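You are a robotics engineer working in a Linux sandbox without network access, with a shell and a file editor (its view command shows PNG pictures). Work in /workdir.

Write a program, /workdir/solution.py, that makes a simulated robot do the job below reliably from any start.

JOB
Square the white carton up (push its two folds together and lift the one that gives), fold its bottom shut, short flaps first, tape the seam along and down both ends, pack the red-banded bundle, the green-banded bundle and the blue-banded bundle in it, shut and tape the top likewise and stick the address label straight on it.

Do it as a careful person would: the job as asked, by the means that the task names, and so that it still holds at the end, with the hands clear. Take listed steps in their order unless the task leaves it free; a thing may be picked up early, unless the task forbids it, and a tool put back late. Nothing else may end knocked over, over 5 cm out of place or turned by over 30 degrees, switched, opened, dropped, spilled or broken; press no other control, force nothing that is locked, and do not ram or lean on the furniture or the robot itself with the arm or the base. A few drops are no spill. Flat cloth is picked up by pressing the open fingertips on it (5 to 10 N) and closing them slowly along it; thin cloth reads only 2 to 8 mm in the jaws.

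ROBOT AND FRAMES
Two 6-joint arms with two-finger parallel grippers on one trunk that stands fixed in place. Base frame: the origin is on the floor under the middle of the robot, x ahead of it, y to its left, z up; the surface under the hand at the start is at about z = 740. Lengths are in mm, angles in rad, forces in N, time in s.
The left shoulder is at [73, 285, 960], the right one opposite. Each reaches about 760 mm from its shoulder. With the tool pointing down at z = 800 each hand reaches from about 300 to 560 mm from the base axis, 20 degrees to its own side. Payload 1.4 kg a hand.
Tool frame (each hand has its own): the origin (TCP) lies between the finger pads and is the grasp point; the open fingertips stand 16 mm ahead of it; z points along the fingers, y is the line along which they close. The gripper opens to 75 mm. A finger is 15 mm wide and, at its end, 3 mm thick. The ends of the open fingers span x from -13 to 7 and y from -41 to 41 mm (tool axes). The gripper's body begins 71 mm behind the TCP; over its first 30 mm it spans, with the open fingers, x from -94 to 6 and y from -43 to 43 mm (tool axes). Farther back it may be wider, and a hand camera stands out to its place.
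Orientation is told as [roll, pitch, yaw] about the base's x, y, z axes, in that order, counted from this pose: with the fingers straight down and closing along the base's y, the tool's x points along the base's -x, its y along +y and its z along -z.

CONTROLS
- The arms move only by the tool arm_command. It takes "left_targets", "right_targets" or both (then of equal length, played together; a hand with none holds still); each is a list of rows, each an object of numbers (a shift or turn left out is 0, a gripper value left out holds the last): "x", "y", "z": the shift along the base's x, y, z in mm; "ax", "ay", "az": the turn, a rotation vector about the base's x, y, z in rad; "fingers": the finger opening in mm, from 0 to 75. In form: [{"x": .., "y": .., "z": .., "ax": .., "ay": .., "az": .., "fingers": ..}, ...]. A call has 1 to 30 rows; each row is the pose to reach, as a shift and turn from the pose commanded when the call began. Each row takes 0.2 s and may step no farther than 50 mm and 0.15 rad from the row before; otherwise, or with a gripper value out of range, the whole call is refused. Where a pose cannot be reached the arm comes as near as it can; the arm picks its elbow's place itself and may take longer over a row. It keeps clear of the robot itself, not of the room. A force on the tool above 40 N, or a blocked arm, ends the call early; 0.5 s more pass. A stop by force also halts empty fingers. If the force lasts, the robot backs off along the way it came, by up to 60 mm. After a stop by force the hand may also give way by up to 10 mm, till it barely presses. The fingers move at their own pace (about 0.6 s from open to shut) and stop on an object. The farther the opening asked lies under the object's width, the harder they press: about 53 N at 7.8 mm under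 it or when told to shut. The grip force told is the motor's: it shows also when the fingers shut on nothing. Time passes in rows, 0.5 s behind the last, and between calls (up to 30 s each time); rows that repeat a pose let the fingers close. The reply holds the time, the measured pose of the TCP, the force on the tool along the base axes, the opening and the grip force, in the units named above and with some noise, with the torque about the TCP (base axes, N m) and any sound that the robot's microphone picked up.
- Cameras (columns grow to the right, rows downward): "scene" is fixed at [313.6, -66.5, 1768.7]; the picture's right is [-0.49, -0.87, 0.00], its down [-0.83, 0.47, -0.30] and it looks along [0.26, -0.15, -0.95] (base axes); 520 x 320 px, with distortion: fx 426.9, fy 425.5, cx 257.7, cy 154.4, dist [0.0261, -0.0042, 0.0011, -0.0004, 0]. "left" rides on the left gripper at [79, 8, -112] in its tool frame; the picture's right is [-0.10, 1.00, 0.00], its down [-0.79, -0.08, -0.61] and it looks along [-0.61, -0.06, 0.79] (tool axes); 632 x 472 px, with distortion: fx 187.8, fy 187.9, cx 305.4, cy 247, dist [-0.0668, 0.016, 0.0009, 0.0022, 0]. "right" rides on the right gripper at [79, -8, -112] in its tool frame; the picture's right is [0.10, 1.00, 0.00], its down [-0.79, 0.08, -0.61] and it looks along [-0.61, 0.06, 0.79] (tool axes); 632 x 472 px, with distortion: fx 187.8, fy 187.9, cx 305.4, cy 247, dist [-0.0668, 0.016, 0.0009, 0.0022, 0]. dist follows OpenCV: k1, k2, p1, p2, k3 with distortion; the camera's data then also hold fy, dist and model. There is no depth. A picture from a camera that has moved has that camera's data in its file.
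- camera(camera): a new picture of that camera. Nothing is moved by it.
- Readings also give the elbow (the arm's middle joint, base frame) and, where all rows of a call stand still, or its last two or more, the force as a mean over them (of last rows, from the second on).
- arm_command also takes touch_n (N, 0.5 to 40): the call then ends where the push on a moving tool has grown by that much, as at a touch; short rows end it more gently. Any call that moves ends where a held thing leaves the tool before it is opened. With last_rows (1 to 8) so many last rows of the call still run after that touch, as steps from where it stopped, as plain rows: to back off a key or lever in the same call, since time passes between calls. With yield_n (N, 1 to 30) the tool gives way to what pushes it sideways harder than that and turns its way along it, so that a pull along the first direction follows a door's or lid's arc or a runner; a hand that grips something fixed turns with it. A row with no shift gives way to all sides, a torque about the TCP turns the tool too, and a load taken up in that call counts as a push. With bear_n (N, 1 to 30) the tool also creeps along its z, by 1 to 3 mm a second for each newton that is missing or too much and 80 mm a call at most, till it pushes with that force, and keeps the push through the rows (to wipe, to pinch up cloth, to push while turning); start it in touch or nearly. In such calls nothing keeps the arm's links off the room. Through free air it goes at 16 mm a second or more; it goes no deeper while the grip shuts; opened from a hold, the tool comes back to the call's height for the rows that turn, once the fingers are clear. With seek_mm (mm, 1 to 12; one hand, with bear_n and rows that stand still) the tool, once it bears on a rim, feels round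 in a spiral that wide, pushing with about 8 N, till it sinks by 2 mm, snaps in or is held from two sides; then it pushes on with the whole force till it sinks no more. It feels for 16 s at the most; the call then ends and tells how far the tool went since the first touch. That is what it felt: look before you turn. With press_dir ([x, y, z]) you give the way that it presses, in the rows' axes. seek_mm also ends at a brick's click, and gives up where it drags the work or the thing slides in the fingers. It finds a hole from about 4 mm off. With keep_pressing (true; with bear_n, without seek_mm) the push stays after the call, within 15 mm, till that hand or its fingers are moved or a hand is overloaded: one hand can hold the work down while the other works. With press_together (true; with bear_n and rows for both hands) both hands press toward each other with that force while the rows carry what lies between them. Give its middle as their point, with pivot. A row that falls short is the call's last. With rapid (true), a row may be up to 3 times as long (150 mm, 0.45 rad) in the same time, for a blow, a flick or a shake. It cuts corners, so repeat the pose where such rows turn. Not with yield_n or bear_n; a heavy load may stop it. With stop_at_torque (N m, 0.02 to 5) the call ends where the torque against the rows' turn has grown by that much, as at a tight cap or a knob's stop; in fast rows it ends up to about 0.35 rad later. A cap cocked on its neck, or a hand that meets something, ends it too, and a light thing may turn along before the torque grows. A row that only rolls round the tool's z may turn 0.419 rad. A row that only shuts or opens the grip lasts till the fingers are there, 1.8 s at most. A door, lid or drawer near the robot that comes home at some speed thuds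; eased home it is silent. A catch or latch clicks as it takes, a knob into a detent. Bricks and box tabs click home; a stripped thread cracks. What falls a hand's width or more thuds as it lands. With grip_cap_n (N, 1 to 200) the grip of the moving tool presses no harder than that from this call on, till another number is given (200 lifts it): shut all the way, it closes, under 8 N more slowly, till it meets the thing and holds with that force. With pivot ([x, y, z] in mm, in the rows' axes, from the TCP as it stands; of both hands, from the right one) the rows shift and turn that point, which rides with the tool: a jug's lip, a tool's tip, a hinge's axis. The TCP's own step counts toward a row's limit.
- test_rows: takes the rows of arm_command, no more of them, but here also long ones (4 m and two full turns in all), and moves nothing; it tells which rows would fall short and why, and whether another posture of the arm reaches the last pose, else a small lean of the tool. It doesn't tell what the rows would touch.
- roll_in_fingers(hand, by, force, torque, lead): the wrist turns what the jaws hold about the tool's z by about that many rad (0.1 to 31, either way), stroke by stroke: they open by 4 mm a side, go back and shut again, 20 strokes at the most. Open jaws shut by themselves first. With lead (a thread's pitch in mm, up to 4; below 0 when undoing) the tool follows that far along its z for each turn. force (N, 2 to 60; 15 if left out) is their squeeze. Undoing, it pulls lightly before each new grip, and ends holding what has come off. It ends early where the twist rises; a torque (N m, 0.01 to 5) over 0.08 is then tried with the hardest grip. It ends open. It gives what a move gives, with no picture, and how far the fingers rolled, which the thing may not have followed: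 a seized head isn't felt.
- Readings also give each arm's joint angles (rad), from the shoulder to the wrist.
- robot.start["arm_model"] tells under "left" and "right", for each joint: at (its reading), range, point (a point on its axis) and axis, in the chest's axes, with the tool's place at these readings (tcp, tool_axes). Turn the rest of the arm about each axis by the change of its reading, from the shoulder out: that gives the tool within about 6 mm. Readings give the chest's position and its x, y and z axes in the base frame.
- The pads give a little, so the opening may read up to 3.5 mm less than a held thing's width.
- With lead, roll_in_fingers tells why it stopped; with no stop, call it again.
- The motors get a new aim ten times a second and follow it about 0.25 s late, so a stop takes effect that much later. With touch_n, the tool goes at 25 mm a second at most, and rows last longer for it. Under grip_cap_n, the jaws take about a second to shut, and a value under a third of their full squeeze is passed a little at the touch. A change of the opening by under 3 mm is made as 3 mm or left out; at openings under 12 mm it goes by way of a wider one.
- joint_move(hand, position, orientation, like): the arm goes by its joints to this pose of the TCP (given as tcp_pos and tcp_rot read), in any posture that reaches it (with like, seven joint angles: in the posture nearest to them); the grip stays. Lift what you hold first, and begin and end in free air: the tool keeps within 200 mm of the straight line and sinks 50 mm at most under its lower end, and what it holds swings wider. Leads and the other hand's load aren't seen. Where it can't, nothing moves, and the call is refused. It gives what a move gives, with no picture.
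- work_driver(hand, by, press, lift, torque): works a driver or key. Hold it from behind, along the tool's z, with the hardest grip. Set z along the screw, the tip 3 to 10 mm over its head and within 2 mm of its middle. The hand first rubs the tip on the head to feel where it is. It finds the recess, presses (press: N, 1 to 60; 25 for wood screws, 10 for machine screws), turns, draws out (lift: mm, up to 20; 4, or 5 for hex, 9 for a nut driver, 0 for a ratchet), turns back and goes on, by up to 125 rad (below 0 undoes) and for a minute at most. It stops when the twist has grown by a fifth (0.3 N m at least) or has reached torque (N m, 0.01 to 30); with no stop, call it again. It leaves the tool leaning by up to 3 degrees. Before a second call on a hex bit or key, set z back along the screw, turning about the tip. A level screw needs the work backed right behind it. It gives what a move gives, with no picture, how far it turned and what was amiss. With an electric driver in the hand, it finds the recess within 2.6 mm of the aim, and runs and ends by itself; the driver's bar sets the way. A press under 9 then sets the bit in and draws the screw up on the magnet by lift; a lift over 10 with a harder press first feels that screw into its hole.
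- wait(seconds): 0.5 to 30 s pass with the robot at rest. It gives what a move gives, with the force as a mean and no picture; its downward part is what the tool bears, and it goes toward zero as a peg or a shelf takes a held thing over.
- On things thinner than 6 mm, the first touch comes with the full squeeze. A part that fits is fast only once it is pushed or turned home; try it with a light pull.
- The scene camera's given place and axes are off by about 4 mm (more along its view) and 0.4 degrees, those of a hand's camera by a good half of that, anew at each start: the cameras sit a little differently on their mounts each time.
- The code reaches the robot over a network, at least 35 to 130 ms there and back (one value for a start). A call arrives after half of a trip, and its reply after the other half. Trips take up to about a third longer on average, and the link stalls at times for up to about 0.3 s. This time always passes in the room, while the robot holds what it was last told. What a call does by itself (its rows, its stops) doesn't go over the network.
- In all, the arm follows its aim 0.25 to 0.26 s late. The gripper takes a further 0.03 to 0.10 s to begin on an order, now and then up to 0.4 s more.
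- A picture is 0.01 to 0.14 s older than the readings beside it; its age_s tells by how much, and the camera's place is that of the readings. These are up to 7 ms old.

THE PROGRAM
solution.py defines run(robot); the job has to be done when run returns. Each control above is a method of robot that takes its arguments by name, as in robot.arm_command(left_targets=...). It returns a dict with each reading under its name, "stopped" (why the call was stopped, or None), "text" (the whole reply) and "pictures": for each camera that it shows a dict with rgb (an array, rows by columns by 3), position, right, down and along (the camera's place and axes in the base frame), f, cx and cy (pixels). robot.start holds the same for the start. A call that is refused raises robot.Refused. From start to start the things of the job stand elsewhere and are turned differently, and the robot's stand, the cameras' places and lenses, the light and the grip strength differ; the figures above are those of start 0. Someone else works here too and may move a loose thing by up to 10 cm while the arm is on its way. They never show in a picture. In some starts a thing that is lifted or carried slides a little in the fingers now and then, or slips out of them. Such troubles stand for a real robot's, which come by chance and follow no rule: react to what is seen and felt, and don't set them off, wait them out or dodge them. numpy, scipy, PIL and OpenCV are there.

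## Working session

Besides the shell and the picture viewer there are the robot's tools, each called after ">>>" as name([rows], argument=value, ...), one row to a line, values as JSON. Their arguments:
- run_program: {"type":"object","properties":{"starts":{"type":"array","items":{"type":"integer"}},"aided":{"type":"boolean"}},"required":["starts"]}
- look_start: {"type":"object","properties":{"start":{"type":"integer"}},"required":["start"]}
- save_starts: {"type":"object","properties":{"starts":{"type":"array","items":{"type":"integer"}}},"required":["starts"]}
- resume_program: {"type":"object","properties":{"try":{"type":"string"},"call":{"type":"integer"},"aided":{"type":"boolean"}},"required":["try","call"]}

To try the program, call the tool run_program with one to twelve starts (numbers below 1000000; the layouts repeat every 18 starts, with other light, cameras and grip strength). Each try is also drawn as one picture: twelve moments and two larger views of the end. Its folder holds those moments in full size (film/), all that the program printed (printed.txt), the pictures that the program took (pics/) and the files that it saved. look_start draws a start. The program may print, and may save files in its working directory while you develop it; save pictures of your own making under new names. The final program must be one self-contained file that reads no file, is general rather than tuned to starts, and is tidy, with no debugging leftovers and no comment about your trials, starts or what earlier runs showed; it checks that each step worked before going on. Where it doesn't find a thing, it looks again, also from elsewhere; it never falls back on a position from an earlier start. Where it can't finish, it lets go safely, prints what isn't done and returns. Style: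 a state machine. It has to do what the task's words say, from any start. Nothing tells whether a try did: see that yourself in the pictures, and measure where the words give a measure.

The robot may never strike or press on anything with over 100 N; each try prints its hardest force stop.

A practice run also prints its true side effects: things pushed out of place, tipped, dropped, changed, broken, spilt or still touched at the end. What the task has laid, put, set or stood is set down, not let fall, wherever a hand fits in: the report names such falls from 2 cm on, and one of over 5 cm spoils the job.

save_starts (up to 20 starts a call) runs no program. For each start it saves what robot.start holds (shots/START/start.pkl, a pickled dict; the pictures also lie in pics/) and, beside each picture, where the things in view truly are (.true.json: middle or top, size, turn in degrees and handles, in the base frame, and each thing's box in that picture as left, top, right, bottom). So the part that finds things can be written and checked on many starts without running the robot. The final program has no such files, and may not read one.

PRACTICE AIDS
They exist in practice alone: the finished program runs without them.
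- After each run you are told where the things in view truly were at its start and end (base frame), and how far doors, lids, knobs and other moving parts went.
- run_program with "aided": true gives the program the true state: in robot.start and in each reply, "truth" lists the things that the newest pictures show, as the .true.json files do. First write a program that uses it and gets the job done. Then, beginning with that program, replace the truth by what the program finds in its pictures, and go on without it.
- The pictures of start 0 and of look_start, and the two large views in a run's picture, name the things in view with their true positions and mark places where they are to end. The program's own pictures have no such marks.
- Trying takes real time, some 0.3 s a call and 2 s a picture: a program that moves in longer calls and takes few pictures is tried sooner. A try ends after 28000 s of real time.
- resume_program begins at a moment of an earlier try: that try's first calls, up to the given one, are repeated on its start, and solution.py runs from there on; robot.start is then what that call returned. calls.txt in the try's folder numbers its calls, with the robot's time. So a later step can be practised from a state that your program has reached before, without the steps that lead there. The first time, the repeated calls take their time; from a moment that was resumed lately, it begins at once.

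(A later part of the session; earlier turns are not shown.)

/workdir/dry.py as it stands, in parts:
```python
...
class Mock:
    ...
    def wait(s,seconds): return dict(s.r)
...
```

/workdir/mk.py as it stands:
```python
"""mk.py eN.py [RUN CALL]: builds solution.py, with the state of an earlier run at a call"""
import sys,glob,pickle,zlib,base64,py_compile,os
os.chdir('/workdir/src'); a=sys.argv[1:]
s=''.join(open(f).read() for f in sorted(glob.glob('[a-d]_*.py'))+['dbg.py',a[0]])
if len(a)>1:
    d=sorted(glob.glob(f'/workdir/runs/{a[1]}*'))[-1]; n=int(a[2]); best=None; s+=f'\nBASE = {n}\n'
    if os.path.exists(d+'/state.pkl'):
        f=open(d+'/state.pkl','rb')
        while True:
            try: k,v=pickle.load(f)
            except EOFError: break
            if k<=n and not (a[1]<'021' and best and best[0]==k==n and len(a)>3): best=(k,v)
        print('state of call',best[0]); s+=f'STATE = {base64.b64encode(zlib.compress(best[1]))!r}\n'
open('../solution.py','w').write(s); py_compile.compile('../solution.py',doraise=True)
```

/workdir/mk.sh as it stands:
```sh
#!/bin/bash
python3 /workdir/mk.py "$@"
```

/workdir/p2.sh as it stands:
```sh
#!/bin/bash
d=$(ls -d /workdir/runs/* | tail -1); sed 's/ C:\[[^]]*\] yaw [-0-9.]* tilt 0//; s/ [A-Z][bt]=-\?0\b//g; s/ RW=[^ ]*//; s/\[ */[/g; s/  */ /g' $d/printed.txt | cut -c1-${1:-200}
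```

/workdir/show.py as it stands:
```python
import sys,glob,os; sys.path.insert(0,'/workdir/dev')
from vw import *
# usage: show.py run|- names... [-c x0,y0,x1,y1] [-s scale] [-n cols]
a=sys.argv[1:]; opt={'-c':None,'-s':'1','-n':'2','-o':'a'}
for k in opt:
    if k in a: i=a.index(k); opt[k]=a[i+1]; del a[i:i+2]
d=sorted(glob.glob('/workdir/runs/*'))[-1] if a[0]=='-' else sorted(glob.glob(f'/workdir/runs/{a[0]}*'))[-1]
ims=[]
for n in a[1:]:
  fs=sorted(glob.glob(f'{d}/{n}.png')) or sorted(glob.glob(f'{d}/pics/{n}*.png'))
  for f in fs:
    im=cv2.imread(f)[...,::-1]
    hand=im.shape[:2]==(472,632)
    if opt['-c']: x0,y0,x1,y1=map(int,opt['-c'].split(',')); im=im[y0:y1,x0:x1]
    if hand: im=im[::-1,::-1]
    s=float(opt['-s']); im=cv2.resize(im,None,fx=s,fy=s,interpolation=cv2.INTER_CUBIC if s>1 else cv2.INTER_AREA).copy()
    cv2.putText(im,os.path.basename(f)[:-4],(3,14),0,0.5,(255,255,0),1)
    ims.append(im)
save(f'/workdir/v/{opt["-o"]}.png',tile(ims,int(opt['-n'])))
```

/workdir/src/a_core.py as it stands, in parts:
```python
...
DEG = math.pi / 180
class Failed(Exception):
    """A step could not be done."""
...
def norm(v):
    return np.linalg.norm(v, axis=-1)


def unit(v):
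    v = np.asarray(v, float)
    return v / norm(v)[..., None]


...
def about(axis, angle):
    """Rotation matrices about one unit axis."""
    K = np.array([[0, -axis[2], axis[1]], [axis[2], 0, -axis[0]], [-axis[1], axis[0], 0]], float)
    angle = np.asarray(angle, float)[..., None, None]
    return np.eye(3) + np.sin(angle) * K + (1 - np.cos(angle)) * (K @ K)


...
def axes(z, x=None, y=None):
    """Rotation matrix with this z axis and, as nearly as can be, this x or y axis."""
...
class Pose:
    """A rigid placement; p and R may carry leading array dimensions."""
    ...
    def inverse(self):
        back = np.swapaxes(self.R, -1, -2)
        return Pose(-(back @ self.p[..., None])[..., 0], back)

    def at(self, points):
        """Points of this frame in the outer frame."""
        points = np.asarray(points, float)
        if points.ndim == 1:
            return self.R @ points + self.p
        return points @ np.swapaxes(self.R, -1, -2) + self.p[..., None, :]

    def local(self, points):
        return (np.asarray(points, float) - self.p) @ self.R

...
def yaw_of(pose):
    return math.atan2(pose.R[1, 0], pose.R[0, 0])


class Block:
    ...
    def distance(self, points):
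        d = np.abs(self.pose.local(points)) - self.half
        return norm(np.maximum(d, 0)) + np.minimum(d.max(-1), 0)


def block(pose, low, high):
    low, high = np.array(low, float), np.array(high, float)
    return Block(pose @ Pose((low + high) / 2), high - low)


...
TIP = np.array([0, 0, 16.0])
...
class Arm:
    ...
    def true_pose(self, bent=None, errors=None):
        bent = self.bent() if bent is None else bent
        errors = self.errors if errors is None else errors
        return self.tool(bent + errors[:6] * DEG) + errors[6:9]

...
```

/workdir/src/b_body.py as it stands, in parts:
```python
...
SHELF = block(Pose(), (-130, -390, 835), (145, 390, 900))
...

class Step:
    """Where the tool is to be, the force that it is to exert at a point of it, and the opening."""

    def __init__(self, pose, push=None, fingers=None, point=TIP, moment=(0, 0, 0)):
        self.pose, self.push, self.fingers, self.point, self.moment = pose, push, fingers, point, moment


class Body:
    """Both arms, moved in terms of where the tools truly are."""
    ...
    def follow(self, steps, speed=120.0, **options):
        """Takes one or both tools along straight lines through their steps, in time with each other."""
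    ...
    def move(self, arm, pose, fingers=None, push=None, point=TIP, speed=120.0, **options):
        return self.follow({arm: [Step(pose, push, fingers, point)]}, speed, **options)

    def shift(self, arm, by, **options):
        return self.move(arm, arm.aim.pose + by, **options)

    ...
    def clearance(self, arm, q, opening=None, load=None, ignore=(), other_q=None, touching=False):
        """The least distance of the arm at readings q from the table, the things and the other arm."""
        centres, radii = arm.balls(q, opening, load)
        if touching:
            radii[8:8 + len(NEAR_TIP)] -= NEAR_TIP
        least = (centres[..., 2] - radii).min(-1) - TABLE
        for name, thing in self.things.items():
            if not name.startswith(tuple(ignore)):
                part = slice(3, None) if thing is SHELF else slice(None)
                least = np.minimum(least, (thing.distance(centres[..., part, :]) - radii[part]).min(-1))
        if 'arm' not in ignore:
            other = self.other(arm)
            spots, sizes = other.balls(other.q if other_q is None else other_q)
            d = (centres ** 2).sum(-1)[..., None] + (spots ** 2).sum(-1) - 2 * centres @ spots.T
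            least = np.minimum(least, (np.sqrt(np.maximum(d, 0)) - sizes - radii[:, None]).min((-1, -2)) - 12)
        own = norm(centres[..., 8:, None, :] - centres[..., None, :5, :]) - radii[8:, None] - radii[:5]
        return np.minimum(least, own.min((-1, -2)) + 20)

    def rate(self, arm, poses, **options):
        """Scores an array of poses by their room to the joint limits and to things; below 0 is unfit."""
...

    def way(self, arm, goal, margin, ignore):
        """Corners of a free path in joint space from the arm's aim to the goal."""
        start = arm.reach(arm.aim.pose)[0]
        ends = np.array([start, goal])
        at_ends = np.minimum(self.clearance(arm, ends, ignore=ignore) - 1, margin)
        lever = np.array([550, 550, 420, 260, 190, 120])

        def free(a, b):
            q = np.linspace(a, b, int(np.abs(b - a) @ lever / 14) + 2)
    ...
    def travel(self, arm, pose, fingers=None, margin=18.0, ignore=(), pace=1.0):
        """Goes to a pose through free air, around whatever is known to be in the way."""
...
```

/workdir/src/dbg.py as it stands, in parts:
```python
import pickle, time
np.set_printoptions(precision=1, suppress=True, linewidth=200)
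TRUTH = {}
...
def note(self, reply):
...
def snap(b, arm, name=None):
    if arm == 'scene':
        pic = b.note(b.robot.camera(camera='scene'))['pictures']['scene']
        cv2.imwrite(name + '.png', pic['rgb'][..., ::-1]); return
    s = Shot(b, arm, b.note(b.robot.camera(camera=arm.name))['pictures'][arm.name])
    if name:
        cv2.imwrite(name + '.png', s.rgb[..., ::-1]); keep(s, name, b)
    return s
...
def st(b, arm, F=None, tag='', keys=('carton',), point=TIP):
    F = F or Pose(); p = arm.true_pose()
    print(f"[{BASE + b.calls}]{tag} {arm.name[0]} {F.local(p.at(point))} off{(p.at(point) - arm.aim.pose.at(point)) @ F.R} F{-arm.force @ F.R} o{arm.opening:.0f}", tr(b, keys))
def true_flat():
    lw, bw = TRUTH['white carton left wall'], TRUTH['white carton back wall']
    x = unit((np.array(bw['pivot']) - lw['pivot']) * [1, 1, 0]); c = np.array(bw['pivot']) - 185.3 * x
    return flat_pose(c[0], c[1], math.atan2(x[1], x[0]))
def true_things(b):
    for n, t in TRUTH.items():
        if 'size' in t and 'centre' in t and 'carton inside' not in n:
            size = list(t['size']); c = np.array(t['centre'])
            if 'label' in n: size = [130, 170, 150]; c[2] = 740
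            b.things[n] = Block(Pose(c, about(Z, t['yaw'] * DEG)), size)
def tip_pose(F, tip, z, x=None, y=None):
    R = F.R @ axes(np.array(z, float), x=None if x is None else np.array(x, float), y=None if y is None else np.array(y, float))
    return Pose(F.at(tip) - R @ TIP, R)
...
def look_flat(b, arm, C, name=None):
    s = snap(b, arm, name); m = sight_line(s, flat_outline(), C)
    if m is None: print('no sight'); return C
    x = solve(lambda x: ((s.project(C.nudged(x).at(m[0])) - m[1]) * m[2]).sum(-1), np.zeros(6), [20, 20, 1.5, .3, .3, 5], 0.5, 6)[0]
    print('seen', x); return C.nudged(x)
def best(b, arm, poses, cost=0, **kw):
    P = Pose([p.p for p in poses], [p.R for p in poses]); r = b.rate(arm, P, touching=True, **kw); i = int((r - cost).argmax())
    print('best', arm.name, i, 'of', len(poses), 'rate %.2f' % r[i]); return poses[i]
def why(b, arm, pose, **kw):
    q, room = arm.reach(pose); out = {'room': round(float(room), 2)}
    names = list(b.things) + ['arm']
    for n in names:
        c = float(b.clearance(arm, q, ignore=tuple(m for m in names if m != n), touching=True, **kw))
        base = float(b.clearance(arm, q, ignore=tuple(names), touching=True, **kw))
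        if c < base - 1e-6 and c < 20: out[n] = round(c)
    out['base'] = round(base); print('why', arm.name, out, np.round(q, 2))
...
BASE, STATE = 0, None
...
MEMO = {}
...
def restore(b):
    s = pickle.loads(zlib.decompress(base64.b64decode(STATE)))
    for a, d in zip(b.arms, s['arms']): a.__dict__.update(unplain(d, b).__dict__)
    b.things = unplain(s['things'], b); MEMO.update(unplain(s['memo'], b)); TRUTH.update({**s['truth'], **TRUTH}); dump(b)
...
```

```bash
cd /workdir; grep -n camera runs/029_start1/calls.txt | tail -5; cat > src/e24.py <<'E'
EDGE = np.array([7.0, 0, 16])
def wall(): return TRUTH['white carton left wall']['now']
def edge_pose(C, side, tilt, lean=0.0, gap=0.0):
    z = np.array([-side * math.tan(tilt), lean, -1]); R = C.R @ axes(z, x=-side * X)
    return Pose(C.at([side * (185 + gap), 0, 15 * math.sin(tilt) + 3 * abs(lean)]) - R @ EDGE, R)
def run(robot):
    b = Body(robot); restore(b); L, R = b.left, b.right
    C = true_flat(); true_things(b); x, y = C.R[:, 0], C.R[:, 1]; b.things['carton'] = block(C, (-185, -127, 0), (185, 127, 12))
    O = (0, .1, .2, .3)
    PL = best(b, L, [tip_pose(C, (-187.6, 0, 1.3 + 7 * l), (math.tan(25 * DEG), l, -1), y=-X) for l in O], cost=np.array(O), opening=0, ignore=('carton',)); why(b, L, PL, opening=0)
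    PR = edge_pose(C, 1, 34 * DEG)
    b.travel(R, PR + 12 * x + 25 * Z, 0); b.travel(L, PL + -6 * x + 18 * Z, 0)
    CL = look_flat(b, L, C, 'l0'); CR = look_flat(b, R, C, 'r0'); PL = CL @ C.inverse() @ PL; PR = CR @ C.inverse() @ PR
    MEMO.update(C=C, CL=CL, CR=CR)
    b.follow({L: [Step(PL + -5 * x, -5 * Z)], R: [Step(PR + 6 * x, -5 * Z)]}, 25); st(b, L, CL, 'down', keys=()); st(b, R, CR, point=EDGE)
    for F, dn, up in ((6, 3, 0), (12, 3, 0), (18, 3, 0), (18, 0, 4), (18, 0, 12), (18, 0, 24)):
        b.follow({L: [Step(PL, F * x - 3 * Z)], R: [Step(PR + up * Z, -F * x - dn * Z, point=EDGE)]}, 30); st(b, L, CL, f'{F},{up}', keys=()); st(b, R, CR, point=EDGE)
        if up == 0 and F < 18: PL = Pose(L.true_pose().p, PL.R); PR = Pose(R.true_pose().p, PR.R)
        if norm(L.true_pose().p - PL.p) > 25: return
    if wall() < 6: return
    t0 = 2 * DEG
    def arc(t, F, N=0):
        u = math.cos(t) * x + math.sin(t) * Z; d = unit(150 * u + 220 * x)
        r = PR + 150 * (u - math.cos(t0) * x - math.sin(t0) * Z)
        Rl = about(y, -0.2 * t) @ PL.R; l = Pose(PL.at(TIP) - Rl @ TIP, Rl)
        return {L: [Step(l, F * d[0:2] @ np.eye(3)[:2] - 3 * Z)], R: [Step(r, -F * d - N * Z, point=EDGE)]}
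    for t, F, N in ((25, 10, 0), (35, 6, 0), (50, 4, 0), (70, 4, 0), (90, 3, 2), (95, 1, 6)):
        b.follow(arc(t * DEG, F, N), 40); st(b, L, CL, f'{t}', keys=()); st(b, R, CR, point=EDGE)
    b.move(L, L.true_pose() + -25 * x + 25 * Z); st(b, R, CR, point=EDGE)
    snap(b, L, 'l1'); snap(b, R, 'r1'); print(' ' * 2500)
E
./mk.sh e24.py 029 55
```

```text
55:55 80.9 s camera
58:58 87.8 s camera
59:59 88.1 s camera
68:68 102.7 s camera
69:69 102.9 s camera
state of call 55
```

>>> resume_program(try="029_start1", call=55, aided=true)

```text
start 1: the program ran to its end; ended at 114 s after 20 calls; force stops 0; side effects: order carton right is still touched; picture: runs/032_start1/film.png
truly, at the start (base frame, mm): red-banded bundle middle [689.0, 39.0, 757.0], turned 144.0 degrees; white carton inside top [359.0, -190.0, 818.0], turned -107.0 degrees; green-banded bundle middle [497.0, -15.0, 757.0], turned 33.0 degrees; blue-banded bundle middle [592.0, -75.0, 757.0], turned -135.0 degrees; address label middle [763.0, -82.0, 815.0], turned -155.0 degrees; white carton left bottom flap middle [331.0, -145.0, 748.0], turned to 0.0 degrees (shut 90.0, open 0.0); white carton front bottom flap middle [317.0, -177.0, 742.0], turned to 0.0 degrees (shut 90.0, open 0.0); white carton left wall middle [412.0, -169.0, 748.0], turned to 2.0 degrees (shut 90.0, open 0.0); white carton back bottom flap middle [274.0, -321.0, 751.0], turned to 0.0 degrees (shut 90.0, open 0.0); white carton back wall middle [359.0, -346.0, 751.0], turned to 178.0 degrees (shut 90.0, open 0.0); white carton left top flap middle [494.0, -193.0, 748.0], turned to 0.0 degrees (shut 90.0, open 0.0); white carton front top flap middle [487.0, -228.0, 742.0], turned to 0.0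 degrees (shut 90.0, open 0.0); white carton back top flap middle [444.0, -372.0, 751.0], turned to 0.0 degrees (shut 90.0, open 0.0); red tape gun middle [199.0, -571.0, 769.0], turned -15.0 degrees; carton leaflet middle [647.0, -493.0, 873.0], turned -129.0 degrees
truly, at the end (base frame, mm): white carton middle [458.0, -101.0, 742.0], turned -109.0 degrees; red-banded bundle middle [703.0, 54.0, 757.0], turned 141.0 degrees; green-banded bundle middle [615.0, 103.0, 757.0], turned 42.0 degrees; blue-banded bundle middle [647.0, 2.0, 757.0], turned -129.0 degrees; address label middle [763.0, -82.0, 815.0], turned -155.0 degrees; white carton left wall middle [497.0, 10.0, 818.0], turned to 94.2 degrees (shut 90.0, open 0.0); white carton right wall middle [424.0, -202.0, 819.0], turned to 94.2 degrees (shut 90.0, open 0.0); white carton left bottom flap middle [416.0, 37.0, 818.0], turned to 0.1 degrees (shut 90.0, open 0.0); white carton left top flap middle [577.0, -19.0, 818.0], turned to 1.1 degrees (shut 90.0, open 0.0); white carton right top flap middle [504.0, -229.0, 818.0], turned to 0.2 degrees (shut 90.0, open 0.0); white carton back wall middle [462.0, -91.0, 895.0], turned to 85.8 degrees (shut 90.0, open 0.0); white carton right bottom flap middle [344.0, -174.0, 818.0], turned to -0.0 degrees (shut 90.0, open 0.0); white carton back top flap middle [546.0, -120.0, 895.0], turned to 0.2 degrees (shut 90.0, open 0.0); white carton back bottom flap middle [378.0, -62.0, 895.0], turned to 0.2 degrees (shut 90.0, open 0.0); white carton front top flap middle [542.0, -130.0, 742.0], turned to 0.1 degrees (shut 90.0, open 0.0); white carton front bottom flap middle [374.0, -72.0, 742.0], turned to 0.0 degrees (shut 90.0, open 0.0)
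truly, parts that move: white carton left bottom flap turns from 90 (shut) to 0 (open) degrees: 0 at the start, 0 to 0.1 on the way, 0.1 at the end; white carton front bottom flap turns from 90 (shut) to 0 (open) degrees: 0 at the start, 0 to 0.1 on the way, 0 at the end; white carton left wall turns from 90 (shut) to 0 (open) degrees: 2 at the start, 2 to 94.9 on the way, 94.2 at the end; white carton back bottom flap turns from 90 (shut) to 0 (open) degrees: 0 at the start, 0 to 0.2 on the way, 0.2 at the end; white carton back wall turns from 90 (shut) to 0 (open) degrees: 178 at the start, 85.1 to 178 on the way, 85.8 at the end; white carton left top flap turns from 90 (shut) to 0 (open) degrees: 0 at the start, 0 to 1.1 on the way, 1.1 at the end; white carton front top flap turns from 90 (shut) to 0 (open) degrees: 0 at the start, 0 to 0.1 on the way, 0.1 at the end; white carton back top flap turns from 90 (shut) to 0 (open) degrees: 0 at the start, 0 to 0.2 on the way, 0.2 at the end
```

```bash
cd /workdir; ./p2.sh
```

```text
best left 1 of 4 rate 1.00
why left {'room': 0.2, 'base': 25} [0.4 1.3 0.7 1. 1.1 0.2]
seen [0. -3.3 -2.4 -0.6 -0.2 -0.5]
seen [-3.6 -2.7 0.4 -0. -0.3 0.1]
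[60]down l [-201.4 -1.3 1. ] off[-8.8 -1.2 -1. ] F[-0.4 -0.2 -5.8] o0 
[60] r [201.7 2.1 4.9] off[10.7 2.1 -3.5] F[-2.4 1.2 -5.3] o0 BW=178@[377,-344,749] LW=2@[447,-135,749]
[61]6,0 l [-183.6 -2.3 1.5] off[4. -2.3 -0.5] F[4.8 -8.7 -0.6] o0 
[61] r [185.8 0.1 5.5] off[0.8 0.1 -2.9] F[-5.9 -1.1 -1.3] o0 BW=178@[375,-347,749] LW=2@[447,-139,749]
[62]12,0 l [-183.8 -2. 1.6] off[-0.1 0.1 0.1] F[12.7 -2.5 -2.9] o0 
[62] r [185.8 0. 5.4] off[0.1 -0.4 -0.4] F[-9.2 0.6 -2.7] o0 BW=178@[375,-347,749] LW=2@[447,-139,749]
[63]18,0 l [-184.1 -1.4 2.3] off[-0.2 0.5 0.8] F[17.5 0.2 -0.5] o0 
[63] r [186.1 0.8 5.5] off[0.5 0.5 -0. ] F[-16.9 0.7 -2. ] o0 BW=178@[375,-347,748] LW=2@[446,-139,749]
[64]18,4 l [-184. -1. 2.9] off[-0.1 0.9 1.4] F[16.4 -11. -1.8] o0 
[64] r [185.8 0. 8.8] off[0.1 -0.3 -0.8] F[-14.1 1.4 -0.4] o0 BW=177@[375,-347,751] LW=3@[447,-138,752]
[65]18,12 l [-184.1 -1.3 1.9] off[-0.2 0.6 0.4] F[18.3 -3.1 -2.7] o0 
[65] r [185.1 -0.2 17.7] off[-0.7 -0.5 0.2] F[-15.1 0.6 1.1] o0 BW=174@[375,-346,760] LW=6@[447,-138,761]
[66]18,24 l [-184.1 -1.3 1.9] off[-0.2 0.6 0.4] F[19.1 -3. -2.6] o0 
[66] r [182.6 -2.4 31.1] off[-3.2 -2.7 1.6] F[-15.6 1. 0.1] o0 BW=168@[376,-344,773] LW=12@[447,-136,774]
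[67]25 l [-183.3 -1.9 2.3] off[0.5 0. 0.7] F[8. -8.8 -2.3] o0 
[67] r [174.3 0.4 60.7] off[2.3 0.1 -3. ] F[-7.5 -0.5 -0.2] o0 BW=157@[378,-335,803] LW=23@[450,-127,803]
[68]35 l [-183.4 -2.8 0.9] off[0.5 -0.8 -0.7] F[4.2 7.3 -1.5] o0 
[68] r [162.3 3.4 82.7] off[3.2 3.1 -3.8] F[-6. -0.8 -1.4] o0 BW=147@[382,-324,825] LW=33@[453,-116,825]
[69]50 l [-184.1 -2.2 2.3] off[-0.2 -0.2 0.8] F[2.2 -10.4 -0.5] o0 
[69] r [137.3 3.1 112.2] off[4.6 2.7 -3.3] F[-4.6 -2.3 -0.2] o0 BW=132@[390,-301,854] LW=48@[461,-93,855]
[70]70 l [-183.8 -2.6 2.1] off[0. -0.7 0.6] F[1.9 3.2 -2. ] o0 
[70] r [90.2 4. 142.4] off[2.5 3.5 0.6] F[-3.8 -1. -2.8] o0 BW=110@[405,-256,884] LW=70@[477,-48,886]
[71]90 l [-184. -2.4 2.2] off[-0.1 -0.4 0.6] F[1.2 1.5 -2.9] o0 
[71] r [37.3 5.8 153.6] off[0.8 5.2 2.5] F[-2.9 -0.8 -4.1] o0 BW=89@[423,-205,893] C:[458, -101, 743] yaw -109.0 tilt 1 LW=91@[494,3,896]
[72]95 l [-185.5 -1.9 1.6] off[-1.6 -0. 0.1] F[0.9 -0.6 -2.7] o0 
[72] r [25.9 5.6 153.4] off[2.4 5. 2.8] F[-2.5 0.9 -8.1] o0 BW=85@[426,-195,893] C:[458, -101, 743] yaw -109.0 tilt 1 LW=95@[498,13,896] Lt=1
[73] r [26. 5.5 153.6] off[2.6 4.9 3. ] F[-1.1 0.6 -8.1] o0 BW=86@[426,-195,893] LW=94@[498,13,893] Lt=1
 
```

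```bash
cd /workdir; cat > src/d_carton.py <<'E'


# ---------------------------------------------------------------- the carton

HALF = np.array([110.0, 75.0, 50.5])    # inner half sizes; x along the seam, z toward the top flaps
BOARD, FLAP = 3.0, 77.0
SIDES = {'left': -X, 'right': X, 'front': Y, 'back': -Y}


def flap_frame(side, end, angle):
    """The frame of a flap in the carton's: x along its crease, y toward its free edge, z out of its outer face."""
    n, up = SIDES[side], end * Z
    along, out = up * math.cos(angle) - n * math.sin(angle), n * math.cos(angle) + up * math.sin(angle)
    return Pose(n * HALF + up * (46.5 if n[0] else 50.5), axes(out, y=along))


class Carton:
    """The squared carton: its pose, and how far each flap is folded in."""

    def __init__(self, pose):
        self.pose = pose
        self.angles = {(side, end): 0.0 for side in SIDES for end in (1, -1)}

    def blocks(self):
        parts = {}
        for side, n in SIDES.items():
            width = (HALF[1] if n[0] else HALF[0])
            wall = self.pose @ Pose(n * HALF, axes(n, y=Z))
            parts[f'carton {side} wall'] = block(wall, (-width, -50.5, 0), (width, 50.5, BOARD))
            for end in (1, -1):
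                flap = self.pose @ flap_frame(side, end, self.angles[side, end])
                parts[f'carton {side} flap {end}'] = block(flap, (3 - width, 0, 0), (width - 3, FLAP, BOARD))
        return parts
E
cat >> src/dbg.py <<'E'
def true_box(b):
    K = Carton(Pose()); A, B = [], []
    now = {t['name']: t for t in b.reply.get('truth') or []}
    for side, n in SIDES.items():
        t = now.get(f'white carton {side} wall')
        if t: A.append(n * (HALF + 1.5)); B.append(t['centre'])
        for end, e in ((1, 'top'), (-1, 'bottom')):
            t = TRUTH.get(f'white carton {side} {e} flap')
            if t: K.angles[side, end] = t['now'] * DEG
            if t and t['name'] in now: A.append(flap_frame(side, end, t['now'] * DEG).at([0, 38.5, 1.5])); B.append(t['centre'])
    A, B = np.array(A), np.array(B); R = Rotation.align_vectors(B - B.mean(0), A - A.mean(0))[0].as_matrix()
    K.pose = Pose(B.mean(0) - R @ A.mean(0), R); put(b, K); return K
def put(b, K):
    b.things.pop('carton', None); b.things.update(K.blocks())
def show_box(b, tag=''):
    K = true_box(b); P = K.pose; th = [t['now'] if 'back' not in t['name'] else 180 - t['now'] for t in b.reply['truth'] if 'wall' in t['name'] and 'now' in t]
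    seen = {t['name'] for t in b.reply['truth']}
    fl = ' '.join(f"{s[0].upper()}{'t' if e > 0 else 'b'}{a / DEG:.0f}" + ('' if f"white carton {s} {'top' if e > 0 else 'bottom'} flap" in seen else '?') for (s, e), a in K.angles.items() if abs(a) > 1.5 * DEG)
    print(f"[{BASE + b.calls}]{tag} box {np.round(P.p)} yaw {yaw_of(P) / DEG:.0f} xz {P.R[2, 0]:.2f} zz {P.R[2, 2]:.2f} th {th[0] if th else 0:.0f} {fl}"); return K
def brief(b, arm, F=None, point=TIP):
    F = F or Pose(); p = arm.true_pose()
    print(f"   {arm.name[0]} {np.round(F.local(p.at(point)))} off{np.round((p.at(point) - arm.aim.pose.at(point)) @ F.R)} F{np.round(-arm.force @ F.R)}")
E
cat > src/e25.py <<'E'
def run(robot):
    b = Body(robot); restore(b); L, R = b.left, b.right; x = MEMO['C'].R[:, 0]
    b.move(R, R.aim.pose + 11 * x, push=-6 * Z, point=np.array([7., 0, 16]), speed=30); K = show_box(b); F = K.pose
    def pose(phi, gap=0.0):
        a = (30 + 0.35 * phi) * DEG; f = flap_frame('left', -1, phi * DEG)
        return tip_pose(F, f.at([0, 52, 5 + gap]) + 12 * Y, (math.cos(a), 0.2, math.sin(a)), x=(-math.sin(a), 0, math.cos(a)))
    for phi in (0, 45, 90, 130): K.angles['left', -1] = phi * DEG; put(b, K); why(b, L, pose(phi), opening=0)
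    K.angles['left', -1] = 0; put(b, K)
    b.travel(L, pose(0, 15), 0)
    for phi in (0, 30, 60, 90, 110, 130):
        b.move(L, pose(phi), speed=60); show_box(b, phi); brief(b, L, F)
    snap(b, L, 'l1')
    for phi in (100, 70, 40, 10): b.move(L, pose(phi, 3), speed=60); show_box(b, phi)
    b.move(R, R.true_pose(), speed=30); show_box(b, 'eased'); b.shift(R, 30 * Z, speed=30); show_box(b, 'free'); snap(b, L, 'l2')
    b.note(robot.wait(seconds=25)); show_box(b); print(' ' * 2500)
E
./mk.sh e25.py 032 75;  python3 dry.py 032 20 2>&1 | cut -c1-150 | head -8
```

```text
state of call 73
[76] box [460. -96. 818.] yaw -109 xz 0.02 zz -0.00 th 94 
why left {'room': -0.01, 'base': 38} [ 0.3  1.   2.5 -1.5  0.5 -1.8]
why left {'room': -0.24, 'base': 39} [ 0.6  1.   2.5 -1.8  1.1 -1.6]
why left {'room': -0.1, 'base': 40} [ 0.8  1.   2.4 -1.6  1.5 -1.5]
why left {'room': 0.07, 'base': 40} [ 0.9  1.   2.2 -1.5  1.8 -1.4]
[79]0 box [460. -96. 818.] yaw -109 xz 0.02 zz -0.00 th 94 
   l [-117.   14.  -96.] off[-2.  2.  2.] F[ 0. -2. -9.]
Traceback (most recent call last):
```

```bash
cd /workdir; python3 - <<'E'
s=open('src/b_body.py').read()
s=s.replace('''

class Step:''','''

def all_turns(directions=200, rolls=12):
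    """Orientations spread evenly over all that there are."""
    k = np.arange(directions) + 0.5
    up, around = 1 - 2 * k / directions, k * math.pi * (3 - math.sqrt(5))
    ring = np.sqrt(1 - up ** 2)
    frames = np.array([axes(z, x=X) for z in np.column_stack([ring * np.cos(around), ring * np.sin(around), up])])
    return (frames[:, None] @ about(Z, np.arange(rolls) * 2 * math.pi / rolls)).reshape(-1, 3, 3)


TURNS = all_turns()


class Step:''',1)
s=s.replace('''                part = slice(3, None) if thing is SHELF else slice(None)
                least = np.minimum(least, (thing.distance(centres[..., part, :]) - radii[part]).min(-1))''',
'''                part, extra = (slice(3, None), 12) if thing is SHELF else (slice(None), 0)
                least = np.minimum(least, (thing.distance(centres[..., part, :]) - radii[part]).min(-1) - extra)''')
s=s.replace('''    def way(self''','''    def fitness(self, arm, spot, turns=TURNS, point=TIP, **options):
        """Scores the orientations in which a point of the tool could be at a spot."""
        return self.rate(arm, Pose(spot - turns @ point, turns), touching=True, **options)

    @staticmethod
    def sequence(scores, turns=TURNS, stiff=0.5):
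        """The orientations, one for each array of scores, that score best and differ least."""
        fit = [np.flatnonzero(score > max(score.max() - 0.6, -0.5)) for score in scores]
        if not all(map(len, fit)):
            raise Failed('no posture fits')
        cost, came = (1 - scores[0][fit[0]]) ** 2, []
        for score, before, now in zip(scores[1:], fit, fit[1:]):
            apart = (3 - turns[now].reshape(-1, 9) @ turns[before].reshape(-1, 9).T)    # about the angle squared
            total = cost + stiff * apart * (1 + 4 * apart)
            came.append(total.argmin(1))
            cost = total.min(1) + (1 - score[now]) ** 2
        path = [int(cost.argmin())]
        for back in came[::-1]:
            path.append(back[path[-1]])
        chosen = [among[k] for among, k in zip(fit, path[::-1])]
        return turns[chosen], min(score[k] for score, k in zip(scores, chosen))

    def way(self''',1)
open('src/b_body.py','w').write(s)
E
cat > src/e25.py <<'E'
def fold_poses(b, arm, K, side, end, angles, r=52):
    spots, scores = [], []; was = K.angles[side, end]
    for phi in angles:
        K.angles[side, end] = phi * DEG; put(b, K); f = K.pose @ flap_frame(side, end, phi * DEG)
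        opts = [f.at([s, r, 6]) for s in (-35, 0, 35)]; spots.append((opts, f.R[:, 2]))
        steep = np.clip(0.75 + (TURNS[:, :, 2] @ f.R[:, 2]), 0, None)
        scores.append([b.fitness(arm, p, opening=0) - steep for p in opts])
    K.angles[side, end] = was; put(b, K)
    res = [b.sequence([s[k] for s in scores]) for k in range(3)]; k = int(np.argmax([r[1] for r in res])); print('fold', [round(r[1], 2) for r in res])
    return [(Pose(o[k] - Rm @ TIP, Rm), n) for (o, n), Rm in zip(spots, res[k][0])]
def run(robot):
    b = Body(robot); restore(b); L, R = b.left, b.right; x = MEMO['C'].R[:, 0]
    b.move(R, R.aim.pose + 11 * x, push=-6 * Z, point=np.array([7., 0, 16]), speed=30); K = show_box(b); F = K.pose
    A = (0, 30, 60, 90, 110, 130); t = time.time(); P = fold_poses(b, L, K, 'left', -1, A); print(time.time() - t)
    for p, n in P: print(np.round(p.R[:, 2] @ F.R, 2), np.round(p.R[:, 0] @ F.R, 2))
    b.travel(L, P[0][0] + 15 * P[0][1], 0)
    for phi, (p, n) in zip(A, P):
        b.move(L, p, speed=60); show_box(b, phi); brief(b, L, F)
    snap(b, L, 'l1')
    for p, n in P[-3::-1]: b.move(L, p + 4 * n, speed=60); show_box(b)
    b.move(R, R.true_pose(), speed=30); show_box(b, 'eased'); b.shift(R, 30 * Z, speed=30); show_box(b, 'free'); snap(b, L, 'l2')
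    b.note(robot.wait(seconds=25)); show_box(b); print(' ' * 2500)
E
sed -i 's/precision=1, suppress/precision=2, suppress/' src/dbg.py
./mk.sh e25.py 032 75;  python3 dry.py 032 20 2>&1 | cut -c1-150 | head -10
```

```text
state of call 73
[76] box [460. -96. 818.] yaw -109 xz 0.02 zz -0.00 th 94 
fold [np.float64(-0.41), np.float64(0.46), np.float64(0.79)]
0.7323410511016846
[0.71 0.58 0.4 ] [-0.65  0.33  0.69]
[0.67 0.45 0.6 ] [-0.74  0.29  0.61]
[0.4  0.52 0.75] [-0.9   0.05  0.44]
[0.25 0.39 0.89] [-0.96  0.    0.27]
[0.06 0.25 0.97] [-1.   -0.04  0.07]
[0.06 0.25 0.97] [-1.   -0.04  0.07]
[78]0 box [460. -96. 818.] yaw -109 xz 0.02 zz -0.00 th 94 
```

>>> resume_program(try="032_start1", call=75, aided=true)

```text
start 1: the program ran to its end; ended at 165 s after 17 calls; force stops 0; side effects: none; picture: runs/033_start1/film.png
truly, at the start (base frame, mm): red-banded bundle middle [689.0, 39.0, 757.0], turned 144.0 degrees; white carton inside top [359.0, -190.0, 818.0], turned -107.0 degrees; green-banded bundle middle [497.0, -15.0, 757.0], turned 33.0 degrees; blue-banded bundle middle [592.0, -75.0, 757.0], turned -135.0 degrees; address label middle [763.0, -82.0, 815.0], turned -155.0 degrees; white carton left bottom flap middle [331.0, -145.0, 748.0], turned to 0.0 degrees (shut 90.0, open 0.0); white carton front bottom flap middle [317.0, -177.0, 742.0], turned to 0.0 degrees (shut 90.0, open 0.0); white carton left wall middle [412.0, -169.0, 748.0], turned to 2.0 degrees (shut 90.0, open 0.0); white carton back bottom flap middle [274.0, -321.0, 751.0], turned to 0.0 degrees (shut 90.0, open 0.0); white carton back wall middle [359.0, -346.0, 751.0], turned to 178.0 degrees (shut 90.0, open 0.0); white carton left top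 flap middle [494.0, -193.0, 748.0], turned to 0.0 degrees (shut 90.0, open 0.0); white carton front top flap middle [487.0, -228.0, 742.0], turned to 0.0 degrees (shut 90.0, open 0.0); white carton back top flap middle [444.0, -372.0, 751.0], turned to 0.0 degrees (shut 90.0, open 0.0); red tape gun middle [199.0, -571.0, 769.0], turned -15.0 degrees; carton leaflet middle [647.0, -493.0, 873.0], turned -129.0 degrees
truly, at the end (base frame, mm): white carton middle [486.0, -98.0, 743.0], turned -118.0 degrees; red-banded bundle middle [704.0, 55.0, 757.0], turned 141.0 degrees; green-banded bundle middle [615.0, 103.0, 757.0], turned 42.0 degrees; blue-banded bundle middle [648.0, 3.0, 757.0], turned -129.0 degrees; address label middle [763.0, -82.0, 815.0], turned -155.0 degrees; white carton left bottom flap middle [453.0, 11.0, 817.0], turned to 24.5 degrees (shut 90.0, open 0.0); white carton right wall middle [427.0, -211.0, 818.0], turned to 78.1 degrees (shut 90.0, open 0.0); white carton back wall middle [473.0, -126.0, 894.0], turned to 101.9 degrees (shut 90.0, open 0.0); white carton front bottom flap middle [407.0, -57.0, 743.0], turned to -2.8 degrees (shut 90.0, open 0.0); white carton right top flap middle [503.0, -251.0, 817.0], turned to 0.2 degrees (shut 90.0, open 0.0); white carton back top flap middle [552.0, -168.0, 892.0], turned to 0.2 degrees (shut 90.0, open 0.0); white carton left wall middle [532.0, -13.0, 819.0], turned to 78.1 degrees (shut 90.0, open 0.0); white carton right bottom flap middle [352.0, -171.0, 820.0], turned to -0.0 degrees (shut 90.0, open 0.0); white carton back bottom flap middle [395.0, -85.0, 896.0], turned to -1.3 degrees (shut 90.0, open 0.0); white carton left top flap middle [607.0, -54.0, 818.0], turned to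 1.5 degrees (shut 90.0, open 0.0); white carton front top flap middle [564.0, -140.0, 742.0], turned to 0.2 degrees (shut 90.0, open 0.0)
truly, parts that move: white carton left bottom flap turns from 90 (shut) to 0 (open) degrees: 0 at the start, 0 to 51 on the way, 24.5 at the end; white carton front bottom flap turns from 90 (shut) to 0 (open) degrees: 0 at the start, -2.8 to 0.1 on the way, -2.8 at the end; white carton left wall turns from 90 (shut) to 0 (open) degrees: 2 at the start, 2 to 101.2 on the way, 78.1 at the end; white carton back bottom flap turns from 90 (shut) to 0 (open) degrees: 0 at the start, -10.1 to 0.2 on the way, -1.3 at the end; white carton back wall turns from 90 (shut) to 0 (open) degrees: 178 at the start, 78.8 to 178 on the way, 101.9 at the end; white carton left top flap turns from 90 (shut) to 0 (open) degrees: 0 at the start, 0 to 1.8 on the way, 1.5 at the end; white carton front top flap turns from 90 (shut) to 0 (open) degrees: 0 at the start, 0 to 0.2 on the way, 0.2 at the end; white carton back top flap turns from 90 (shut) to 0 (open) degrees: 0 at the start, 0 to 0.2 on the way, 0.2 at the end
```

```bash
cd /workdir; ./p2.sh | tail -n +10; python3 show.py - l1 l2 -s 0.7
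```

```text
[78]0 box [459. -99. 819.] yaw -109 xz 0.00 zz -0.00 th 91 
 l [-119. 32. -96.] off[-3. -3. 2.] F[2. 1. 0.]
[79]30 box [445. -100. 819.] yaw -102 xz 0.01 zz -0.00 th 93 Lb4
 l [-105. 38. -91.] off[-15. 3. 4.] F[3. 3. -1.]
[80]60 box [446. -103. 819.] yaw -102 xz 0.01 zz -0.00 th 92 Lb26
 l [-100. 51. -87.] off[-32. 16. -10.] F[6. 3. 6.]
[81]90 box [460. -116. 818.] yaw -107 xz 0.04 zz 0.00 th 98 Lb39 Bb-4
 l [-91. 47. -59.] off[-33. 12. -6.] F[7. 4. 5.]
[82]110 box [469. -123. 818.] yaw -112 xz 0.05 zz -0.00 th 99 Lb50 Bb-8
 l [-92. 38. -40.] off[-33. 3. -5.] F[6. 3. 6.]
[83]130 box [479. -129. 818.] yaw -116 xz 0.05 zz -0.00 th 101 Lb51 Bb-10
 l [-95. 38. -23.] off[-28. 3. -6.] F[6. 3. 6.]
[85] box [477. -127. 817.] yaw -115 xz 0.04 zz -0.00 th 101 Lb39 Bb-6
[86] box [476. -128. 817.] yaw -115 xz 0.06 zz -0.01 th 101 Lb31 Bb-4
[87] box [476. -128. 817.] yaw -115 xz 0.06 zz -0.01 th 101 Lb31 Bb-4
[88] box [476. -128. 816.] yaw -115 xz 0.06 zz -0.01 th 101 Lb26 Bb-3
[89]eased box [482. -109. 818.] yaw -117 xz -0.02 zz 0.00 th 84 Lt2 Lb24
[90]free box [479. -114. 818.] yaw -119 xz -0.04 zz -0.01 th 78 Lb24 Fb-3
[92] box [479. -113. 818.] yaw -118 xz -0.06 zz -0.01 th 78 Lb24 Fb-3
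 
```

View /workdir/v/a.png

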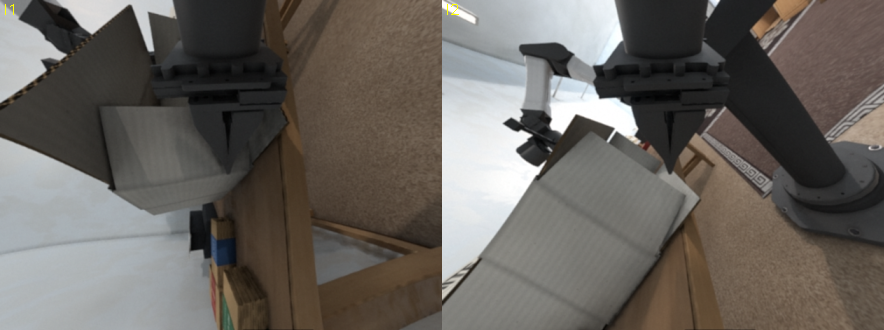

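```bash
cd /workdir; python3 - <<'E'
s=open('src/e25.py').read()
s=s[:s.index("    A = (0, 30")]+'''    A = (0, 5, 10, 20, 30, 45, 60, 75, 90); P = fold_poses(b, L, K, 'back', -1, A, 62)
    b.travel(L, P[0][0] + 15 * P[0][1], 0)
    for phi, (p, n) in zip(A, P):
        b.move(L, p, speed=40); K = show_box(b, phi); brief(b, L, K.pose @ flap_frame('back', -1, K.angles['back', -1]))
    snap(b, L, 'l1')
    for p, n in P[-2::-1]: b.move(L, p + 4 * n, speed=40); K = show_box(b); brief(b, L, K.pose @ flap_frame('back', -1, K.angles['back', -1]))
    print(' ' * 2500)
'''
open('src/e26.py','w').write(s)
E
./mk.sh e26.py 032 75;  python3 dry.py 032 20 2>&1 | cut -c1-150 | head -3
```

```text
state of call 73
[76] box [460. -96. 818.] yaw -109 xz 0.02 zz -0.00 th 94 
fold [np.float64(0.85), np.float64(0.89), np.float64(0.92)]
[78]0 box [460. -96. 818.] yaw -109 xz 0.02 zz -0.00 th 94 
```

>>> resume_program(try="032_start1", call=75, aided=true)

```text
start 1: the program ran to its end; ended at 140 s after 20 calls; force stops 0; side effects: order carton right is still touched; picture: runs/034_start1/film.png
truly, at the start (base frame, mm): red-banded bundle middle [689.0, 39.0, 757.0], turned 144.0 degrees; white carton inside top [359.0, -190.0, 818.0], turned -107.0 degrees; green-banded bundle middle [497.0, -15.0, 757.0], turned 33.0 degrees; blue-banded bundle middle [592.0, -75.0, 757.0], turned -135.0 degrees; address label middle [763.0, -82.0, 815.0], turned -155.0 degrees; white carton left bottom flap middle [331.0, -145.0, 748.0], turned to 0.0 degrees (shut 90.0, open 0.0); white carton front bottom flap middle [317.0, -177.0, 742.0], turned to 0.0 degrees (shut 90.0, open 0.0); white carton left wall middle [412.0, -169.0, 748.0], turned to 2.0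 degrees (shut 90.0, open 0.0); white carton back bottom flap middle [274.0, -321.0, 751.0], turned to 0.0 degrees (shut 90.0, open 0.0); white carton back wall middle [359.0, -346.0, 751.0], turned to 178.0 degrees (shut 90.0, open 0.0); white carton left top flap middle [494.0, -193.0, 748.0], turned to 0.0 degrees (shut 90.0, open 0.0); white carton front top flap middle [487.0, -228.0, 742.0], turned to 0.0 degrees (shut 90.0, open 0.0); white carton back top flap middle [444.0, -372.0, 751.0], turned to 0.0 degrees (shut 90.0, open 0.0); red tape gun middle [199.0, -571.0, 769.0], turned -15.0 degrees; carton leaflet middle [647.0, -493.0, 873.0], turned -129.0 degrees
truly, at the end (base frame, mm): red-banded bundle middle [703.0, 54.0, 757.0], turned 141.0 degrees; green-banded bundle middle [615.0, 103.0, 757.0], turned 42.0 degrees; blue-banded bundle middle [647.0, 2.0, 757.0], turned -129.0 degrees; address label middle [763.0, -82.0, 815.0], turned -155.0 degrees; white carton back bottom flap middle [409.0, -68.0, 879.0], turned to 24.9 degrees (shut 90.0, open 0.0); white carton right wall middle [428.0, -205.0, 819.0], turned to 87.7 degrees (shut 90.0, open 0.0); white carton right top flap middle [501.0, -248.0, 818.0], turned to 0.2 degrees (shut 90.0, open 0.0); white carton back wall middle [483.0, -111.0, 895.0], turned to 92.3 degrees (shut 90.0, open 0.0); white carton right bottom flap middle [354.0, -162.0, 818.0], turned to -0.0 degrees (shut 90.0, open 0.0); white carton back top flap middle [559.0, -156.0, 895.0], turned to 0.2 degrees (shut 90.0, open 0.0); white carton left bottom flap middle [468.0, 31.0, 819.0], turned to 0.1 degrees (shut 90.0, open 0.0); white carton front bottom flap middle [409.0, -61.0, 742.0], turned to 0.1 degrees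 (shut 90.0, open 0.0); white carton left wall middle [541.0, -12.0, 819.0], turned to 87.7 degrees (shut 90.0, open 0.0); white carton front top flap middle [562.0, -151.0, 742.0], turned to 0.1 degrees (shut 90.0, open 0.0); white carton left top flap middle [614.0, -56.0, 819.0], turned to 1.1 degrees (shut 90.0, open 0.0); carton leaflet middle [647.0, -493.0, 873.0], turned -129.0 degrees
truly, parts that move: white carton left bottom flap turns from 90 (shut) to 0 (open) degrees: 0 at the start, 0 to 0.1 on the way, 0.1 at the end; white carton front bottom flap turns from 90 (shut) to 0 (open) degrees: 0 at the start, 0 to 0.1 on the way, 0.1 at the end; white carton left wall turns from 90 (shut) to 0 (open) degrees: 2 at the start, 2 to 94.2 on the way, 87.7 at the end; white carton back bottom flap turns from 90 (shut) to 0 (open) degrees: 0 at the start, 0 to 53.1 on the way, 24.9 at the end; white carton back wall turns from 90 (shut) to 0 (open) degrees: 178 at the start, 85.8 to 178 on the way, 92.3 at the end; white carton left top flap turns from 90 (shut) to 0 (open) degrees: 0 at the start, 0 to 1.1 on the way, 1.1 at the end; white carton front top flap turns from 90 (shut) to 0 (open) degrees: 0 at the start, 0 to 0.1 on the way, 0.1 at the end; white carton back top flap turns from 90 (shut) to 0 (open) degrees: 0 at the start, 0 to 0.2 on the way, 0.2 at the end
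```

```bash
cd /workdir; ./p2.sh | tail -n +3 | paste - - | sed 's/box \[[^]]*\]//'
```

```text
[78]0  yaw -109 xz 0.00 zz -0.00 th 91 	 l [38. 59. 12.] off[2. -3. 5.] F[-2. -3. -1.]
[79]5  yaw -109 xz 0.00 zz -0.00 th 91 	 l [36. 60. 7.] off[0. -3. 6.] F[-3. -2. -1.]
[80]10  yaw -109 xz 0.00 zz -0.00 th 91 Bb2	 l [36. 58. 7.] off[1. -5. 10.] F[-2. -2. -1.]
[81]20  yaw -109 xz 0.00 zz -0.00 th 91 Bb8	 l [36. 56. 7.] off[-0. -6. 15.] F[1. -0. -3.]
[82]30  yaw -110 xz 0.00 zz -0.00 th 91 Bb13	 l [36. 55. 7.] off[1. -8. 19.] F[-1. -3. -6.]
[83]45  yaw -111 xz -0.00 zz -0.00 th 90 Bb24	 l [34. 54. 7.] off[2. -13. 21.] F[-1. -2. -7.]
[84]60  yaw -113 xz -0.00 zz -0.00 th 90 Bb37	 l [34. 53. 7.] off[5. -17. 18.] F[-1. 0. -8.]
[85]75  yaw -116 xz -0.01 zz -0.00 th 89 Bb48	 l [32. 53. 7.] off[8. -20. 15.] F[-2. 2. -8.]
[86]90  yaw -120 xz -0.01 zz -0.00 th 88 Bb53	 l [31. 53. 7.] off[12. -20. 14.] F[-3. 1. -8.]
[88]  yaw -120 xz -0.01 zz -0.00 th 88 Bb43	 l [27. 58. 8.] off[12. -24. 11.] F[0. 2. -2.]
[89]  yaw -120 xz -0.01 zz -0.00 th 88 Bb34	 l [21. 70. 8.] off[9. -17. 9.] F[-1. 3. 0.]
[90]  yaw -120 xz -0.01 zz -0.00 th 88 Bb25	 l [18. 85. 4.] off[7. -5. 2.] F[0. 1. 1.]
[91]  yaw -120 xz -0.01 zz -0.00 th 88 Bb25	 l [13. 88. 18.] off[4. -3. 0.] F[-0. 1. 2.]
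[92]  yaw -120 xz -0.01 zz -0.00 th 88 Bb25	 l [14. 87. 29.] off[5. -2. 0.] F[1. 1. 0.]
[93]  yaw -120 xz -0.01 zz -0.00 th 88 Bb25	 l [15. 86. 38.] off[6. 0. -1.] F[1. 1. 2.]
[94]  yaw -120 xz -0.01 zz -0.00 th 88 Bb25	 l [15. 82. 42.] off[6. -1. -1.] F[2. 1. 1.]
[95]  yaw -120 xz -0.01 zz -0.00 th 88 Bb25	 l [14. 81. 47.] off[5. 0. -1.] F[-0. -0. 2.]
 	
```

```bash
cd /workdir; cat > src/x_lib.py <<'E'
EDGE = np.array([7.0, 0, 16])
def wall(): return TRUTH['white carton left wall']['now']
def edge_pose(C, side, tilt, lean=0.0, gap=0.0):
    z = np.array([-side * math.tan(tilt), lean, -1]); R = C.R @ axes(z, x=-side * X)
    return Pose(C.at([side * (185 + gap), 0, 15 * math.sin(tilt) + 3 * abs(lean)]) - R @ EDGE, R)
def fold_poses(b, arm, K, side, end, angles, r=60, places=(-35, 0, 35), steepest=0.75, **kw):
    spots, scores = [], []; was = dict(K.angles)
    for phi in angles:
        K.angles[side, end] = phi * DEG
        if kw.get('both'): K.angles[kw['both'], end] = phi * DEG
        put(b, K); f = K.pose @ flap_frame(side, end, phi * DEG)
        opts = [f.at([s, r, 6]) for s in places]; spots.append((opts, f))
        steep = np.clip(steepest + (TURNS[:, :, 2] @ f.R[:, 2]), 0, None) + kw.get('cost', 0)
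        scores.append([b.fitness(arm, p, opening=0, ignore=kw.get('ignore', ())) - steep for p in opts])
    K.angles = was; put(b, K)
    res = [b.sequence([s[k] for s in scores]) for k in range(len(places))]; k = int(np.argmax([r[1] for r in res])); print('fold', [round(float(r[1]), 2) for r in res])
    return [(Pose(o[k] - Rm @ TIP, Rm), f) for (o, f), Rm in zip(spots, res[k][0])]
E
sed -i "s/+\['dbg.py',a\[0\]\]/+['dbg.py','x_lib.py',a[0]]/" mk.py
cat > src/e27.py <<'E'
def run(robot):
    b = Body(robot); restore(b); L, R = b.left, b.right
    C = true_flat(); true_things(b); x, y = C.R[:, 0], C.R[:, 1]; b.things['carton'] = block(C, (-185, -127, 0), (185, 127, 12))
    O = (0, .1, .2, .3)
    PL = best(b, L, [tip_pose(C, (-187.6, 0, 1.3 + 7 * l), (math.tan(25 * DEG), l, -1), y=-X) for l in O], cost=np.array(O), opening=0, ignore=('carton',))
    PR = edge_pose(C, 1, 34 * DEG)
    b.travel(R, PR + 12 * x + 25 * Z, 64); b.travel(L, PL + -6 * x + 18 * Z, 0)
    CL = look_flat(b, L, C); CR = look_flat(b, R, C); PL = CL @ C.inverse() @ PL; PR = CR @ C.inverse() @ PR
    b.follow({L: [Step(PL + -5 * x, -5 * Z)], R: [Step(PR + 6 * x, -5 * Z)]}, 25)
    for F, dn, up in ((6, 3, 0), (12, 3, 0), (18, 3, 0), (18, 0, 4), (18, 0, 12), (18, 0, 24)):
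        b.follow({L: [Step(PL, F * x - 3 * Z)], R: [Step(PR + up * Z, -F * x - dn * Z, point=EDGE)]}, 30); print(F, up, wall())
        if up == 0 and F < 18: PL = Pose(L.true_pose().p, PL.R); PR = Pose(R.true_pose().p, PR.R)
        if norm(L.true_pose().p - PL.p) > 25: return
    if wall() < 6: return
    t0 = 2 * DEG
    def arc(t, F, N=0):
        u = math.cos(t) * x + math.sin(t) * Z; d = unit(150 * u + 220 * x)
        r = PR + 150 * (u - math.cos(t0) * x - math.sin(t0) * Z)
        Rl = about(y, -0.2 * t) @ PL.R; l = Pose(PL.at(TIP) - Rl @ TIP, Rl)
        return {L: [Step(l, F * d[0:2] @ np.eye(3)[:2] - 3 * Z)], R: [Step(r, -F * d - N * Z, point=EDGE)]}
    for t, F, N in ((25, 10, 0), (35, 6, 0), (50, 4, 0), (70, 4, 0), (90, 3, 2), (95, 1, 6), (90, 1, 12)):
        b.follow(arc(t * DEG, F, N), 40)
    b.move(L, L.true_pose() + -25 * x + 25 * Z); K = show_box(b); hold = R.aim
    A = (0, 15, 30, 50, 75); P = fold_poses(b, L, K, 'left', -1, A, 62, (0, 25))
    b.travel(L, P[0][0] + 12 * P[0][1].R[:, 2], 0)
    for phi, (p, f) in zip(A, P):
        d = unit((hold.pose.at(EDGE) - p.at(TIP)) * [1, 1, 0]); F = d * min(phi / 25, 1) * 300 / 62 / max(0.7, -d @ f.R[:, 2])
        b.follow({L: [Step(p, F)], R: [Step(hold.pose, hold.push - 0.5 * F, point=EDGE)]}, 50); K2 = show_box(b, phi); brief(b, L, K2.pose @ flap_frame('left', -1, K2.angles['left', -1]))
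    b.follow({L: [Step(P[3][0] + 10 * P[3][1].R[:, 2]), Step(P[2][0] + 15 * P[2][1].R[:, 2])], R: [hold]}, 60); show_box(b)
    b.move(R, R.true_pose(), speed=30); b.shift(R, 30 * Z + 20 * x, speed=50); show_box(b, 'free'); snap(b, L); print(' ' * 2500)
E
./mk.sh e27.py 029 55
```

```text
state of call 55
```

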